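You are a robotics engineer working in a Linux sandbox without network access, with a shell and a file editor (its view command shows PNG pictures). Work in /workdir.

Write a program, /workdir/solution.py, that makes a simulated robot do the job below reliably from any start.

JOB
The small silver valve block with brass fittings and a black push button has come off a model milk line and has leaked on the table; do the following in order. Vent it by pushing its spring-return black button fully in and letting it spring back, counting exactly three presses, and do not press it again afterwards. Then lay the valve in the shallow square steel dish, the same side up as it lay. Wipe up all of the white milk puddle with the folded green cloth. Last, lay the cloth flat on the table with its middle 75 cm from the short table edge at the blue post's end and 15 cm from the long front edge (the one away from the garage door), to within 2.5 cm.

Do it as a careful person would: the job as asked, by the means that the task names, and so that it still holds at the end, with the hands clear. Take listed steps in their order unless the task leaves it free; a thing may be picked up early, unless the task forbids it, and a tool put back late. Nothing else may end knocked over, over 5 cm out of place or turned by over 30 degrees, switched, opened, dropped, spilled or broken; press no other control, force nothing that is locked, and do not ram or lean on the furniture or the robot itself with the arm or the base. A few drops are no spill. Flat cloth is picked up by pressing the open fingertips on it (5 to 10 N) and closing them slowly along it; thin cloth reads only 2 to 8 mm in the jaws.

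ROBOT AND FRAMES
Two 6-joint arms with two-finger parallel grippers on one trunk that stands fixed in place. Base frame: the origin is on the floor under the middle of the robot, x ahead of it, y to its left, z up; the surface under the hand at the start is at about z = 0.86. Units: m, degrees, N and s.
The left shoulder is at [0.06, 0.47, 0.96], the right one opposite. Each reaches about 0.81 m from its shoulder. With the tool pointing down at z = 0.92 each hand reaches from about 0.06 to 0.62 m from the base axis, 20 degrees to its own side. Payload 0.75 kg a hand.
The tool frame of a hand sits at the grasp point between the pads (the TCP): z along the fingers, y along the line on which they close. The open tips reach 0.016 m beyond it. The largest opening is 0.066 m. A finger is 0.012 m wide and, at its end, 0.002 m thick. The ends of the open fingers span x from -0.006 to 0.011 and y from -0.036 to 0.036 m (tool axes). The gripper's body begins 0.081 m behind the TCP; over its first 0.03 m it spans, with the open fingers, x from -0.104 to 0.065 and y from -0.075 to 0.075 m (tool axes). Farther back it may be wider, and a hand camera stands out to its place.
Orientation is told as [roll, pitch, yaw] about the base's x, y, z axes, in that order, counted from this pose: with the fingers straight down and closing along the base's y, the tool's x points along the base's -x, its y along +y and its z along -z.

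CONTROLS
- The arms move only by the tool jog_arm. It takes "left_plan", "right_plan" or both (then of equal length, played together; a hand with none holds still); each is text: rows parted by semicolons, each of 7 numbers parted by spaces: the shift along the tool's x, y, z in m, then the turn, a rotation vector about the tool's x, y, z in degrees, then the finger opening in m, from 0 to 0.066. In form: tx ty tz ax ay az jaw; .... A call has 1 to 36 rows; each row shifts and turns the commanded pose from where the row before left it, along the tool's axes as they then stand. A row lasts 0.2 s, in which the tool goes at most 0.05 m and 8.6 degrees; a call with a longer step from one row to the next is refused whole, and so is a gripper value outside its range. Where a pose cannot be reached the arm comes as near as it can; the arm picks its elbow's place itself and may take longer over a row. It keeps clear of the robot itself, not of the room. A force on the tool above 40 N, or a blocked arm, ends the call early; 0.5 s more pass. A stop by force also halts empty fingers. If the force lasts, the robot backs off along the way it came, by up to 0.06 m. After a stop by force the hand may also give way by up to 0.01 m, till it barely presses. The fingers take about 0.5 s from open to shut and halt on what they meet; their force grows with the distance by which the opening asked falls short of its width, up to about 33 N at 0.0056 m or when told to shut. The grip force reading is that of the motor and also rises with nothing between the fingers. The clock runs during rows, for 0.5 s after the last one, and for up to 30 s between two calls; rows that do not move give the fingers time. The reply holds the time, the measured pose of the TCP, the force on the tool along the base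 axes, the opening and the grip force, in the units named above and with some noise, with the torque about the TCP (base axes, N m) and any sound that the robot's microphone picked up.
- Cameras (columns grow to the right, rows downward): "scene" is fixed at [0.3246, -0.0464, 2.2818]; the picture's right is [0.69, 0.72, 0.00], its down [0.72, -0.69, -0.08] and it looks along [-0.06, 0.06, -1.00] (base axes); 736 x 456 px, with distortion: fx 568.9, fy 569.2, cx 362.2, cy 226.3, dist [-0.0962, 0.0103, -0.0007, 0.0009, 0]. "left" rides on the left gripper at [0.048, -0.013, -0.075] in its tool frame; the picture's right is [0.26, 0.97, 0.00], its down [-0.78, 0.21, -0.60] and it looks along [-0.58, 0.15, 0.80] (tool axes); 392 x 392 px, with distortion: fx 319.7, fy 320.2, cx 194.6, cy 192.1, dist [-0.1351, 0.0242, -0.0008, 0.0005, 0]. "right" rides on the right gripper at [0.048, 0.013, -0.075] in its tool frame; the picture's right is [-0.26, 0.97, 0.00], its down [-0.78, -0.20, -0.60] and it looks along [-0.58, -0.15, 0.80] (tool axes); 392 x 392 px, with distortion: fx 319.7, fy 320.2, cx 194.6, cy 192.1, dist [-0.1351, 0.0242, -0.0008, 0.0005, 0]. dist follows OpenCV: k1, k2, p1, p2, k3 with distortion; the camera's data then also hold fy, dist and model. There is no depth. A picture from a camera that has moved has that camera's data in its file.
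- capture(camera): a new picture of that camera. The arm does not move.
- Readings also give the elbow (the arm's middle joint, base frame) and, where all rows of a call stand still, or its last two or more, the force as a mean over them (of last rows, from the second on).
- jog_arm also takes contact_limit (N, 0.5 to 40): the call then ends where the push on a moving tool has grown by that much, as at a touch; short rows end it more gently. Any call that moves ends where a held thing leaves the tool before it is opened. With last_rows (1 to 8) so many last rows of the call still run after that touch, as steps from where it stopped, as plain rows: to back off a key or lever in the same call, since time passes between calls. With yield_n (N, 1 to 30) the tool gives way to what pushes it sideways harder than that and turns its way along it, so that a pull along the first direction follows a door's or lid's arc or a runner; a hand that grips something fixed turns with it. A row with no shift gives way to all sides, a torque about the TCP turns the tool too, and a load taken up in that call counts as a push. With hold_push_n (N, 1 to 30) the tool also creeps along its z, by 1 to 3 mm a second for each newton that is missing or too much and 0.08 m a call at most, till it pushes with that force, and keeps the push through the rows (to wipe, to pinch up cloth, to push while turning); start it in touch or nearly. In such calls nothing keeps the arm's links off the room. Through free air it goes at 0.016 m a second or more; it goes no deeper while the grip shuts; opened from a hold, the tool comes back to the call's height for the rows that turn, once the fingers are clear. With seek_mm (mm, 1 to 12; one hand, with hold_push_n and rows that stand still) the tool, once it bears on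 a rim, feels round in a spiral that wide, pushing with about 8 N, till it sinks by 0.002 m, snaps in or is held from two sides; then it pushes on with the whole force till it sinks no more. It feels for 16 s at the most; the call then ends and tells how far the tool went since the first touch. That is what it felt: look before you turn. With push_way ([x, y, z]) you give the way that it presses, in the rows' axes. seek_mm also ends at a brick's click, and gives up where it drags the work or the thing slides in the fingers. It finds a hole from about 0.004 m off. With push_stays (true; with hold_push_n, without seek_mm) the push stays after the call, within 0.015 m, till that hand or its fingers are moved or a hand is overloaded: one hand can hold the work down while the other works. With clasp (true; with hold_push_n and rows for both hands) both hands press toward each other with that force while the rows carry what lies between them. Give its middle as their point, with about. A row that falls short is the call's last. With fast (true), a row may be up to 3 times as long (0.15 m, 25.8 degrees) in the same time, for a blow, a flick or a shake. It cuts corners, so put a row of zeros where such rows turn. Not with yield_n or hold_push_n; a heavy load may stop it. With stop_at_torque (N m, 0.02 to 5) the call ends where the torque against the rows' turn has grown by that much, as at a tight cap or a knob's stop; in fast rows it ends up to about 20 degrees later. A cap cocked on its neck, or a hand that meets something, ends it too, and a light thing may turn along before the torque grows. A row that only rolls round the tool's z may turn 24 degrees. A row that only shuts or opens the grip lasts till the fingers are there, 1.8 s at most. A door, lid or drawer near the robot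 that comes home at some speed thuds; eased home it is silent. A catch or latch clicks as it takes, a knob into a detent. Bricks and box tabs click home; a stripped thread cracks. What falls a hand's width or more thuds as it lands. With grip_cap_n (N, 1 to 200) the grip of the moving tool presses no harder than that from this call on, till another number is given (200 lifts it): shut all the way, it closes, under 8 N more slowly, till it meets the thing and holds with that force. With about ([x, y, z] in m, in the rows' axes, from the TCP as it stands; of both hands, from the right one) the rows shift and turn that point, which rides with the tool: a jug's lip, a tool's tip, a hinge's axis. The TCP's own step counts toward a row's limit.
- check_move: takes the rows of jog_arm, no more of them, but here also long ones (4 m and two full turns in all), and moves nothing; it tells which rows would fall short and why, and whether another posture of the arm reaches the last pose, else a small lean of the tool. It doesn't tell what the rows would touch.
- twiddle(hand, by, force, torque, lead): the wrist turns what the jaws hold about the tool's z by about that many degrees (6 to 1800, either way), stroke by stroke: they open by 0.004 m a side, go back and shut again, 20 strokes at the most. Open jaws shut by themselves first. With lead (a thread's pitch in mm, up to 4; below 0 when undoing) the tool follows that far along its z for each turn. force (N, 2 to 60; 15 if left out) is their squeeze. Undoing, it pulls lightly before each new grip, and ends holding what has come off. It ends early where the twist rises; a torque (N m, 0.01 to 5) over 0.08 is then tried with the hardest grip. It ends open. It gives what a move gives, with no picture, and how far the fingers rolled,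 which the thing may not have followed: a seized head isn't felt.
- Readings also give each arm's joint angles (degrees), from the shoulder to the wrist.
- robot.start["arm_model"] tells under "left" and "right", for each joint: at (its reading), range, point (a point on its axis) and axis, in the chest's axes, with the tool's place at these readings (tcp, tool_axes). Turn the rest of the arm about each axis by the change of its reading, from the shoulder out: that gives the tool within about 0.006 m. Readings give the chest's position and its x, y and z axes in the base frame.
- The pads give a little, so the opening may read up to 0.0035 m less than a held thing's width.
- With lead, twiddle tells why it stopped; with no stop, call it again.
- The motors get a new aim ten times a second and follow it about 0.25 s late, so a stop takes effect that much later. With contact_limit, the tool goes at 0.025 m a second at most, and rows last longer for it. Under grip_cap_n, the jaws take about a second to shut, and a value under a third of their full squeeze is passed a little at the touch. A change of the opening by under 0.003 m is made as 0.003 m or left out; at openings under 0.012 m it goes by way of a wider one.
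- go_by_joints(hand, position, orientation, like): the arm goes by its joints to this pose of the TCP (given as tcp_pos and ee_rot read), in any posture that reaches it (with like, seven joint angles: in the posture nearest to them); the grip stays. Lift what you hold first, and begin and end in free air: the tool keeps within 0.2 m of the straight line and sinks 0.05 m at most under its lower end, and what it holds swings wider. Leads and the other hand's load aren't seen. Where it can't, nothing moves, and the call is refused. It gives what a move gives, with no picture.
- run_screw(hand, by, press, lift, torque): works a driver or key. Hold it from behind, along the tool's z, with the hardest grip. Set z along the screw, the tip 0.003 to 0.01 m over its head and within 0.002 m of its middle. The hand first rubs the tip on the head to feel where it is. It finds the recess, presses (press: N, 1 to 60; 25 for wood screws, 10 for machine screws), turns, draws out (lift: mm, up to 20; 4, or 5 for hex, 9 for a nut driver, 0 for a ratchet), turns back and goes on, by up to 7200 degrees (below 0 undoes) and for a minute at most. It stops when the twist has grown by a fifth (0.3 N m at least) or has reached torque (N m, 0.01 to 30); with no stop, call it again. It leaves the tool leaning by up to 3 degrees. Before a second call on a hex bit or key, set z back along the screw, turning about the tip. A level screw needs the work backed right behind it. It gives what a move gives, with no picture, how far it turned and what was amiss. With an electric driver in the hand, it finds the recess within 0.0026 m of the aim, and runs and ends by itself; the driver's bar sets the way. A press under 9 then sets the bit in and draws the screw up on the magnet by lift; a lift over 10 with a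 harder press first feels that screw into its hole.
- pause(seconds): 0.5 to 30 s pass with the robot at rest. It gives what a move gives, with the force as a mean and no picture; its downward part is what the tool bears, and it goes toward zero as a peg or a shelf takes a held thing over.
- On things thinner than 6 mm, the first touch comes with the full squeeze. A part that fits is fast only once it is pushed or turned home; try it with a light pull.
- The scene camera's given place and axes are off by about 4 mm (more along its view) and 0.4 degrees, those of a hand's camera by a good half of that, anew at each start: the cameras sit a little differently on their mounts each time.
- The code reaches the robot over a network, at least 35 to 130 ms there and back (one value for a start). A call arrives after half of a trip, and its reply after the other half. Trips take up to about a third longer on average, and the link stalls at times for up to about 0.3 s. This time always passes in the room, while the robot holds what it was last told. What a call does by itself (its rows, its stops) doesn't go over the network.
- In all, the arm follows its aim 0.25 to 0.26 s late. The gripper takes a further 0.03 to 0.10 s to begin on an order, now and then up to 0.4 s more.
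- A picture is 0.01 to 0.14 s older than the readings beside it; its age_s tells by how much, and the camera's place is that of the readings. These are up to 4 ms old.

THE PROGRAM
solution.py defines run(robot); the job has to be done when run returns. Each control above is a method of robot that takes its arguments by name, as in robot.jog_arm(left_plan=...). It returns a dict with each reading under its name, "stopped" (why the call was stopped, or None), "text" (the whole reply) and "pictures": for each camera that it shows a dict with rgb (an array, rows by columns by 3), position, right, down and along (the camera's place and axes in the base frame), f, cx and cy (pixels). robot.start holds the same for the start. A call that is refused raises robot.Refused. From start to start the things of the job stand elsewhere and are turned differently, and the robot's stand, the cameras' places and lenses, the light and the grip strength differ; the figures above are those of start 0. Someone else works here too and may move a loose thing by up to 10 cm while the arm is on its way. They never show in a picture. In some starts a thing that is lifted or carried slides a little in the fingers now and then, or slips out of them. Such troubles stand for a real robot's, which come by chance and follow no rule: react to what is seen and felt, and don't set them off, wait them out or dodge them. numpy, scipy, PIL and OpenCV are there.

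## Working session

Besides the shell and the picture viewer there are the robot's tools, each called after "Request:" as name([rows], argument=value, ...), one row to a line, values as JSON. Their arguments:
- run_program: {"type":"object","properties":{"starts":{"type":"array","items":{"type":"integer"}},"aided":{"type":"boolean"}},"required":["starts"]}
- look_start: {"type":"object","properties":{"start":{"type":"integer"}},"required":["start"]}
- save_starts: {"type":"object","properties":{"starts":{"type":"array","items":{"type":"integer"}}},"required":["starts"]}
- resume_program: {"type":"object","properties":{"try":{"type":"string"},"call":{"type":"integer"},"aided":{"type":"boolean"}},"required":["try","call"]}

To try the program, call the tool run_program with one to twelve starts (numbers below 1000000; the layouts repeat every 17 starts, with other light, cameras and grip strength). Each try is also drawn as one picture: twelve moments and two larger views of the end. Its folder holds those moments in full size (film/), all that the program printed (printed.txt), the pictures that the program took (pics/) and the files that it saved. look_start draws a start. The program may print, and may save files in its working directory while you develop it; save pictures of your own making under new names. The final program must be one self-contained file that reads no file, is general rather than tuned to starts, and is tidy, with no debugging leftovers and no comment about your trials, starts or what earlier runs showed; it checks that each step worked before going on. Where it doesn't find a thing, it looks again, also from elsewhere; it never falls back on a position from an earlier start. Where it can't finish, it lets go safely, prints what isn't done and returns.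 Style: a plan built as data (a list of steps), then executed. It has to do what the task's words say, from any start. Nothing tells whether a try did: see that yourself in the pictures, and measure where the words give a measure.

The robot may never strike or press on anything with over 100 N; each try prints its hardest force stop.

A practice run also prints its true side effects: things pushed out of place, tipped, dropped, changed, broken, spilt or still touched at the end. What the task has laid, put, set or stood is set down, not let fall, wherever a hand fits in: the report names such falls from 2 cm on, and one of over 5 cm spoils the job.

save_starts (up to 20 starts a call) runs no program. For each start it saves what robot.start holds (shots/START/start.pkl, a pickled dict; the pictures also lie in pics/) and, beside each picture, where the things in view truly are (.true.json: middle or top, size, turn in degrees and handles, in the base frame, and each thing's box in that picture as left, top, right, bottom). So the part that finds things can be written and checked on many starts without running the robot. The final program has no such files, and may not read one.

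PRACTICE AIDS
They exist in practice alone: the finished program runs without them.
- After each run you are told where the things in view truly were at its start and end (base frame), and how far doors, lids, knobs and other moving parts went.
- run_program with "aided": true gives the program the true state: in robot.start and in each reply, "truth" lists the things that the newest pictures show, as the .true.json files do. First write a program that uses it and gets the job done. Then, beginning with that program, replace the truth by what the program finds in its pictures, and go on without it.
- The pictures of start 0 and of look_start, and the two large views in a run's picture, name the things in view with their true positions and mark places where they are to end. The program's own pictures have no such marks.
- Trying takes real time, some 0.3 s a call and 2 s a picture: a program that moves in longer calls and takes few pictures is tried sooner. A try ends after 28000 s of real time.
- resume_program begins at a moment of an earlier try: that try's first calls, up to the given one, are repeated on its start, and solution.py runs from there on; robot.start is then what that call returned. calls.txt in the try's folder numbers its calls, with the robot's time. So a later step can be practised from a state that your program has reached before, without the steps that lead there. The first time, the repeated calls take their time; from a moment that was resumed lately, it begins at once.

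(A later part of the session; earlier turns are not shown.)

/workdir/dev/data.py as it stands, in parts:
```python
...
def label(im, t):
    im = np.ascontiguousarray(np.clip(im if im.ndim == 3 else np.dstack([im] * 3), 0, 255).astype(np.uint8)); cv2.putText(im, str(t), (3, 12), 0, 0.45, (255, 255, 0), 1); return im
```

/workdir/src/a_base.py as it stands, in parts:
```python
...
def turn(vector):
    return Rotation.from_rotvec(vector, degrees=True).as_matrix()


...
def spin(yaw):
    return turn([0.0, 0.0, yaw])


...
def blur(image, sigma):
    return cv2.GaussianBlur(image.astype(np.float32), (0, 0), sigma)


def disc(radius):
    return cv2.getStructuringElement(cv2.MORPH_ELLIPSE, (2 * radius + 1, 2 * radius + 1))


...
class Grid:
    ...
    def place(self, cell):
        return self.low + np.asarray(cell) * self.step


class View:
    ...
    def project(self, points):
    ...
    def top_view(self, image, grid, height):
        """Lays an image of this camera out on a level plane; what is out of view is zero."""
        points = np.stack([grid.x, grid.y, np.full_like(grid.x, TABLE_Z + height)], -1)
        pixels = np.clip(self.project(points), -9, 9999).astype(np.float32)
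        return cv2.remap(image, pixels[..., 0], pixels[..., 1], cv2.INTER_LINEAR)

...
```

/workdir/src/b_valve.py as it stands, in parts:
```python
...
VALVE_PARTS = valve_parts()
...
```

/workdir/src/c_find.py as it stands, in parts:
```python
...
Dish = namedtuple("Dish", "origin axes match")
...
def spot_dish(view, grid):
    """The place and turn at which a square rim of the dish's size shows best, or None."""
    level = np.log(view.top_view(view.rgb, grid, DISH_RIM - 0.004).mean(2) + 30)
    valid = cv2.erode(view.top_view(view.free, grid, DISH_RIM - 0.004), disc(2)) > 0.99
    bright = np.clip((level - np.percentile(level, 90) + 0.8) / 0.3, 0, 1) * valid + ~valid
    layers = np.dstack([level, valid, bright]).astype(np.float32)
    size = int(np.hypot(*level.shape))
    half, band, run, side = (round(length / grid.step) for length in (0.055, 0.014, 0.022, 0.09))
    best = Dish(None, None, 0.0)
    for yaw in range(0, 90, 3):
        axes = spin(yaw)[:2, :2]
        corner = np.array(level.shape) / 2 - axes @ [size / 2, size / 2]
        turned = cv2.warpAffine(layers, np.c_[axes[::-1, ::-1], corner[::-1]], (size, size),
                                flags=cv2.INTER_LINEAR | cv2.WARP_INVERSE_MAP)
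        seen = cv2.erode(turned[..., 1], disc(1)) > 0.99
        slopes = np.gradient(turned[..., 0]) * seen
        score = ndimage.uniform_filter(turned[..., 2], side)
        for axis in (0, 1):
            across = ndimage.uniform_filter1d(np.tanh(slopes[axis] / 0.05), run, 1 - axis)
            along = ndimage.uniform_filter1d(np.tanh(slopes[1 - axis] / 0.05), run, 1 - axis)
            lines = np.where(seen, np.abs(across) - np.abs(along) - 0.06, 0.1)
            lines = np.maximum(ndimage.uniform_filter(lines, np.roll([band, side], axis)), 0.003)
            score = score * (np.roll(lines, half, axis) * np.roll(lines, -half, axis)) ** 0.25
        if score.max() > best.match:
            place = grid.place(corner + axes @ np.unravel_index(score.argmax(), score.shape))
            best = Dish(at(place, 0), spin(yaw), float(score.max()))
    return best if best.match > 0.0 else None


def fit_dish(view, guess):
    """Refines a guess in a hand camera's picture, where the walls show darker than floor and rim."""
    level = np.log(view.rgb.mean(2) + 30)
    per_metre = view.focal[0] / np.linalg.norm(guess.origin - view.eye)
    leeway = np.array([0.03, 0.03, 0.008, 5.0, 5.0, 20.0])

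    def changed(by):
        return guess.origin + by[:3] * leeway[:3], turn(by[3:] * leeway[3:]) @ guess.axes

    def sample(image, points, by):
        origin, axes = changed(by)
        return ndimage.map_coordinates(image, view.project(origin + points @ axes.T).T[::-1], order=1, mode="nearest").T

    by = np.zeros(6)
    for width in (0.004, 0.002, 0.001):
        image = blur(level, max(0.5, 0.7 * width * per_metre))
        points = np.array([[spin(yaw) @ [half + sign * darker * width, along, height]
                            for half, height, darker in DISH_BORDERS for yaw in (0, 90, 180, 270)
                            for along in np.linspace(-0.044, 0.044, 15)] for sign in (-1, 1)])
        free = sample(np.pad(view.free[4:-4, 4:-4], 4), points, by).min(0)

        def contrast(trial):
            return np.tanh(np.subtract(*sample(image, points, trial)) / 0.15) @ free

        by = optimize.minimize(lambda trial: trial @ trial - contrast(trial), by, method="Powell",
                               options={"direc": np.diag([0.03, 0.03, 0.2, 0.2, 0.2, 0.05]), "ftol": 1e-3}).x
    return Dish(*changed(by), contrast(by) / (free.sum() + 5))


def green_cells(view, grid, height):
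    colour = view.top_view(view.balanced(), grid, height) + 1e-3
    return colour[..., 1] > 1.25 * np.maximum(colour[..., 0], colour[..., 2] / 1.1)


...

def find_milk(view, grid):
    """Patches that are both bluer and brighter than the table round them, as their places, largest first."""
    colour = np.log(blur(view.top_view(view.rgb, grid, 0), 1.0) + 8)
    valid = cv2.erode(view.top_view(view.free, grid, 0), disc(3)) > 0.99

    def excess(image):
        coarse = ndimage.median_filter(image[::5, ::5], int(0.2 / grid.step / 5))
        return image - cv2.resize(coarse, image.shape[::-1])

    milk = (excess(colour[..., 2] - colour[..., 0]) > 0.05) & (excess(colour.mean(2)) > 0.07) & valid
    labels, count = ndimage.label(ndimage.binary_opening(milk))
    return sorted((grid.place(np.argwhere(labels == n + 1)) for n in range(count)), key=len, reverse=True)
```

View /tmp/a.png

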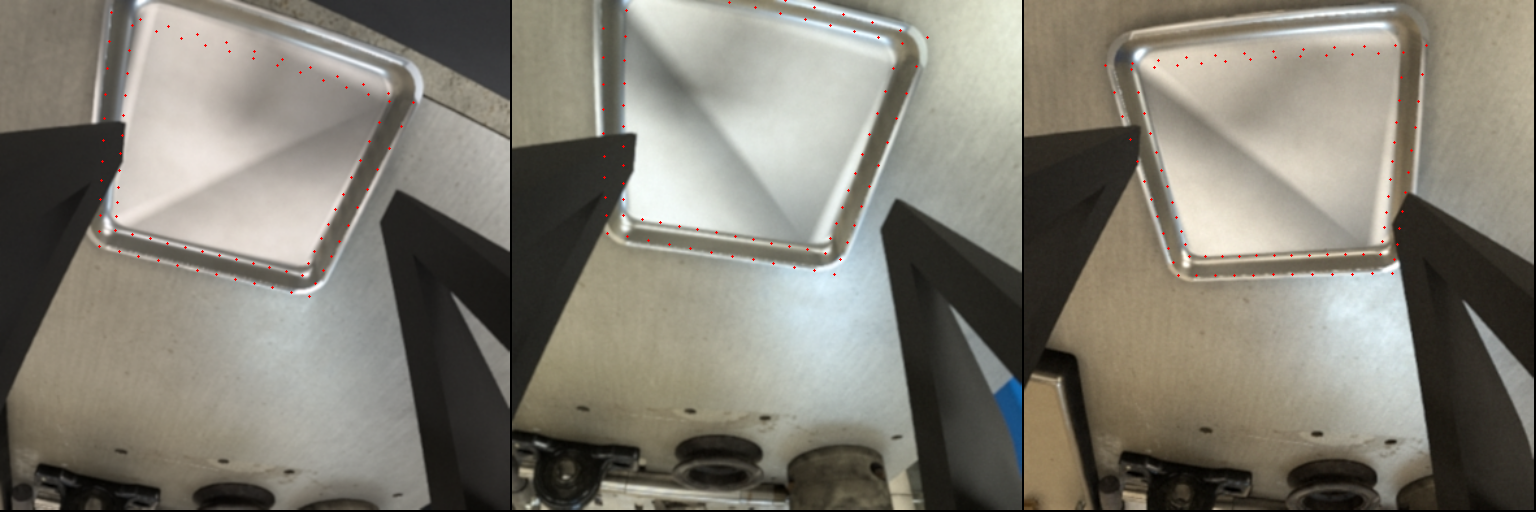

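```bash
cd /workdir && python3 - <<'E'
s=open('src/c_find.py').read()
a=s.index('def fit_dish'); b=s.index('def green_cells')
s=s[:a]+'''def fit_dish(view, guess):
    """Refines a guess in a hand camera's picture, where the walls show darker than floor and rim."""
    sight = guess.origin - view.eye
    level = blur(np.log(view.rgb.mean(2) + 30), max(0.5, 0.001 * view.focal[0] / np.linalg.norm(sight)))
    layers = np.dstack([level, view.free])
    points = np.array([[spin(yaw) @ [half + 0.0015 * sign * wall, along, height]
                        for half, height, wall in DISH_BORDERS for yaw in (0, 90, 180, 270)
                        for along in np.linspace(-0.044, 0.044, 12)] for sign in (-1, 1)]) @ guess.axes.T
    shifts = np.array([[0.008, 0, 0], [0, 0.008, 0], 0.008 * sight / sight[2]])

    def contrast(by):
        """For poses in columns: three shifts and three turns, as multiples of their usual size."""
        turned = points.reshape(-1, 3) @ turn(5 * by[3:].T).transpose(0, 2, 1)
        pixels = view.project(turned + (guess.origin + by[:3].T @ shifts)[:, None]).astype(np.float32)
        light, wall = np.split(cv2.remap(layers, pixels, None, cv2.INTER_LINEAR), 2, 1)
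        seen = light[..., 1] * wall[..., 1] > 0.99
        return np.where(seen, np.tanh((light[..., 0] - wall[..., 0]) / 0.15), 0.3).mean(1)

    by = optimize.differential_evolution(lambda by: 0.006 * (by ** 2).sum(0) - contrast(by), [(-2.5, 2.5)] * 6,
                                         "rand1bin", maxiter=150, popsize=30, mutation=0.5, recombination=0.9,
                                         seed=0, polish=False, vectorized=True, updating="deferred").x
    return Dish(guess.origin + by[:3] @ shifts, turn(5 * by[3:]) @ guess.axes, float(contrast(by[:, None])[0]))


'''+s[b:]
a=s.index('def find_milk')
s=s[:a]+'''def find_milk(view, grid):
    """Patches that are both bluer and brighter than the table round them, as their places, largest first."""
    colour = np.log(blur(view.top_view(view.rgb, grid, 0), 1.0) + 8)
    level, blueness = colour.mean(2), colour[..., 2] - colour[..., 0]
    table = (view.top_view(view.free, grid, 0) > 0.99) & ~green_cells(view, grid, 0)
    table = ndimage.binary_erosion(table & (level > np.percentile(level, 75) - 0.55), disc(3), border_value=1)
    milk = np.zeros_like(table)
    for _ in range(3):
        bare = table & ~ndimage.binary_dilation(milk, disc(2))
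        share = blur(bare, 0.04 / grid.step) + 1e-6
        bluer, brighter = (image - blur(image * bare, 0.04 / grid.step) / share for image in (blueness, level))
        milk = ndimage.binary_opening(table & (bluer > 0.05) & (brighter > 0.06))
    labels, count = ndimage.label(milk)
    return sorted((grid.place(np.argwhere(labels == n + 1)) for n in range(count)), key=len, reverse=True)


'''
s=s.replace('best.match > 0.0 else','best.match > 0.2 else')
open('src/c_find.py','w').write(s)
E
sed -i "s/^    print(s,'%.2f'%d.match.*/    print(s,[(len(x),(x.mean(0)-o).round(2).tolist()) for x in m[:2]],end='; ')/" /tmp/t.py; python3 /tmp/t.py; python3 -c "import scipy;print(scipy.__version__)"
```

```text
1.16.1Traceback (most recent call last):
    return self._mapfunc(func, iterable)
           ~~~~~~~~~~~~~^^^^^^^^^^^^^^^^
    return np.atleast_1d(func(x.T))
                         ~~~~^^^^^
    return self.f(x, *self.args)
           ~~~~~~^^^^^^^^^^^^^^^
TypeError: fit_dish.<locals>.<lambda>() takes 1 positional argument but 9 were given

The above exception was the direct cause of the following exception:

Traceback (most recent call last):
TypeError: The map-like callable must be of the form f(func, iterable)

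The above exception was the direct cause of the following exception:

Traceback (most recent call last):
  File "/tmp/t.py", line 15, in <module>
    t0=time.time(); g=spot_dish(v,Grid.around(D['centre'],0.2,0.002)); t1=time.time(); f=fit_dish(v,g)
                                                                                         ~~~~~~~~^^^^^
  File "<string>", line 83, in fit_dish
RuntimeError: The map-like callable must be of the form f(func, iterable), returning a sequence of numbers the same length as 'iterable'
```

View /tmp/a.png

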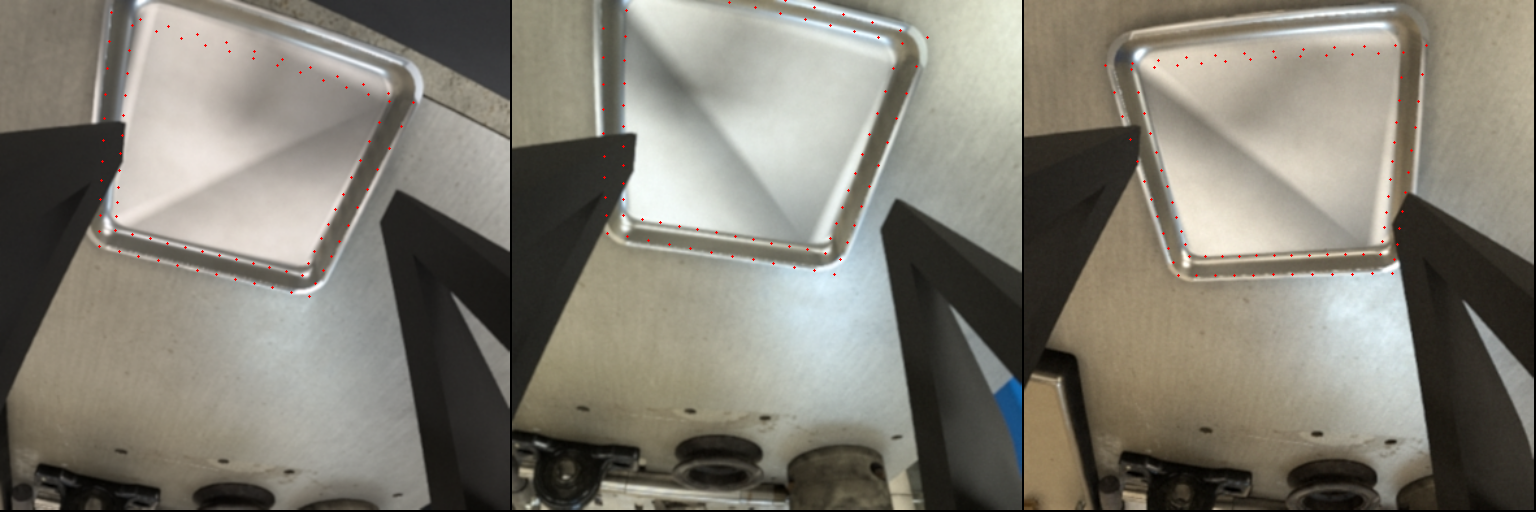

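```bash
cd /workdir && python3 - <<'E'
s=open('src/c_find.py').read()
a=s.index('    by = optimize.diff'); b=s.index('    return Dish(guess.origin + by')
s=s[:a]+'''    by = optimize.differential_evolution(
        lambda trial: 0.006 * (trial ** 2).sum(0) - contrast(trial), [(-2.5, 2.5)] * 6,
        strategy="rand1bin", maxiter=150, popsize=30, mutation=0.5, recombination=0.9,
        seed=0, polish=False, vectorized=True, updating="deferred").x
'''+s[b:]
open('src/c_find.py','w').write(s)
E
python3 /tmp/t.py 2>&1 | tail -8
```

```text
[0.249  0.2758 0.86  ] 0.40209484100341797 [0.2421 0.2746 0.8656] [ 0.9589 -0.1384 87.7018] 0.8400186896324158 [0.245, 0.276, 0.866] 5.0 0.10018682479858398 0.1718275547027588
[0.2673 0.3505 0.86  ] 0.34547433257102966 [0.2671 0.3522 0.8604] [-1.5351  4.4116  3.7726] 0.7797645926475525 [0.277, 0.357, 0.866] -87.0 0.09742450714111328 0.12739324569702148
[0.3515 0.2357 0.86  ] 0.45955467224121094 [0.3459 0.233  0.8653] [-0.0038  1.2991 20.0625] 0.8596861958503723 [0.347, 0.23, 0.866] -72.0 0.09542179107666016 0.1550581455230713
0 [(1321, [0.19, -0.63])]; 1 [(1339, [0.18, -0.64])]; 2 [(1365, [0.19, -0.63])]; 3 [(1353, [0.19, -0.62]), (174, [0.02, -0.49])]; 4 [(1389, [0.19, -0.63])]; 5 [(1330, [0.19, -0.63])]; 6 [(1212, [0.19, -0.62])]; 7 [(1404, [0.19, -0.62]), (5, [0.01, -0.51])]; 8 [(1292, [0.19, -0.62])]; 9 [(1380, [0.19, -0.62])]; 10 [(1365, [0.19, -0.63]), (5, [0.02, -0.49])]; 11 [(1352, [0.19, -0.64])]; 12 [(1304, [0.2, -0.63])]; 13 [(1388, [0.19, -0.63])]; 14 [(1372, [0.2, -0.64])]; 15 [(1321, [0.19, -0.63]), (230, [0.24, -0.45])]; 16 [(1318, [0.18, -0.63])]; 17 [(1406, [0.19, -0.64])]; 18 [(1335, [0.19, -0.63])]; 19 [(1333, [0.2, -0.63])]; 20 [(1299, [0.19, -0.63]), (40, [0.02, -0.5])]; 21 [(1343, [0.2, -0.63])]; 22 [(1346, [0.19,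 -0.63]), (5, [0.23, -0.5])]; 23 [(1374, [0.19, -0.64])]; 24 [(1005, [0.19, -0.65]), (19, [0.01, -0.53])]; 25 [(1382, [0.19, -0.63])]; 26 [(1379, [0.19, -0.64])]; 27 [(1384, [0.19, -0.63]), (290, [0.02, -0.45])]; 28 [(1050, [0.2, -0.63])]; 29 [(1397, [0.19, -0.64])]; 30 [(1328, [0.19, -0.64])]; 31 [(1190, [0.18, -0.63]), (5, [0.06, -0.54])]; 32 [(1296, [0.2, -0.63]), (224, [0.25, -0.46])]; 33 [(1342, [0.19, -0.63])]; 34 [(1048, [0.19, -0.62])]; 35 [(825, [0.19, -0.61]), (10, [0.12, -0.45])]; 36 [(1035, [0.19, -0.62]), (5, [0.24, -0.49])]; 18 [(1333, [0.19, -0.63])]; 22 [(1336, [0.19, -0.63]), (5, [0.23, -0.5])]; 6 [(1344, [0.19, -0.63])]; 0.6405699253082275
```

View /tmp/a.png

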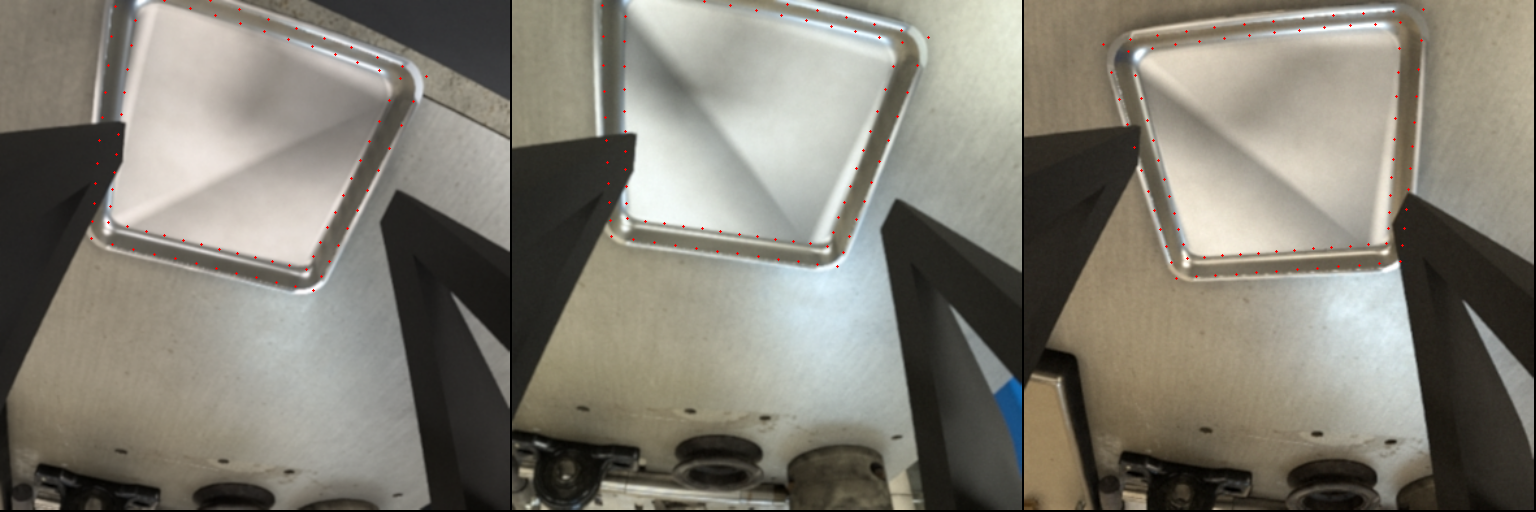

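```bash
cd /workdir && cat > /tmp/h.py <<'E'
import sys; sys.path.insert(0,'dev')
from data import *
for f in 'a_base b_valve c_find'.split(): exec(open(f'src/{f}.py').read())
P=np.vstack([p[0] for p in VALVE_PARTS])
F=np.vstack([P,[[-6,-34,0],[43,-34,0]]])
for y in range(0,90,6):
    o=[]
    for Q in (P,F):
        q=(Q@spin(y).T)[:,:2]; o+= [np.ptp(q,axis=0).round(),((q.max(0)+q.min(0))/2@spin(y)[:2,:2]).round()]
    print(y,*o)
E
python3 /tmp/h.py
```

```text
0 [68. 89.] [34.  5.] [74. 89.] [31.  5.]
6 [69. 91.] [33.  3.] [70. 91.] [33.  3.]
12 [71. 91.] [32.  1.] [71. 91.] [32.  1.]
18 [72. 91.] [31. -0.] [72. 91.] [31. -0.]
24 [72. 89.] [30. -2.] [72. 89.] [30. -2.]
30 [72. 87.] [29. -3.] [72. 88.] [28. -3.]
36 [75. 84.] [26. -3.] [75. 86.] [25. -4.]
42 [77. 79.] [23. -2.] [77. 83.] [22. -3.]
48 [78. 79.] [22.  1.] [79. 84.] [21. -1.]
54 [81. 79.] [23.  4.] [83. 85.] [21.  1.]
60 [84. 78.] [24.  5.] [85. 84.] [21.  3.]
66 [87. 75.] [26.  6.] [87. 83.] [23.  4.]
72 [89. 73.] [28.  6.] [89. 82.] [24.  5.]
78 [90. 71.] [31.  6.] [90. 80.] [26.  6.]
84 [90. 68.] [33.  6.] [90. 77.] [28.  6.]
```

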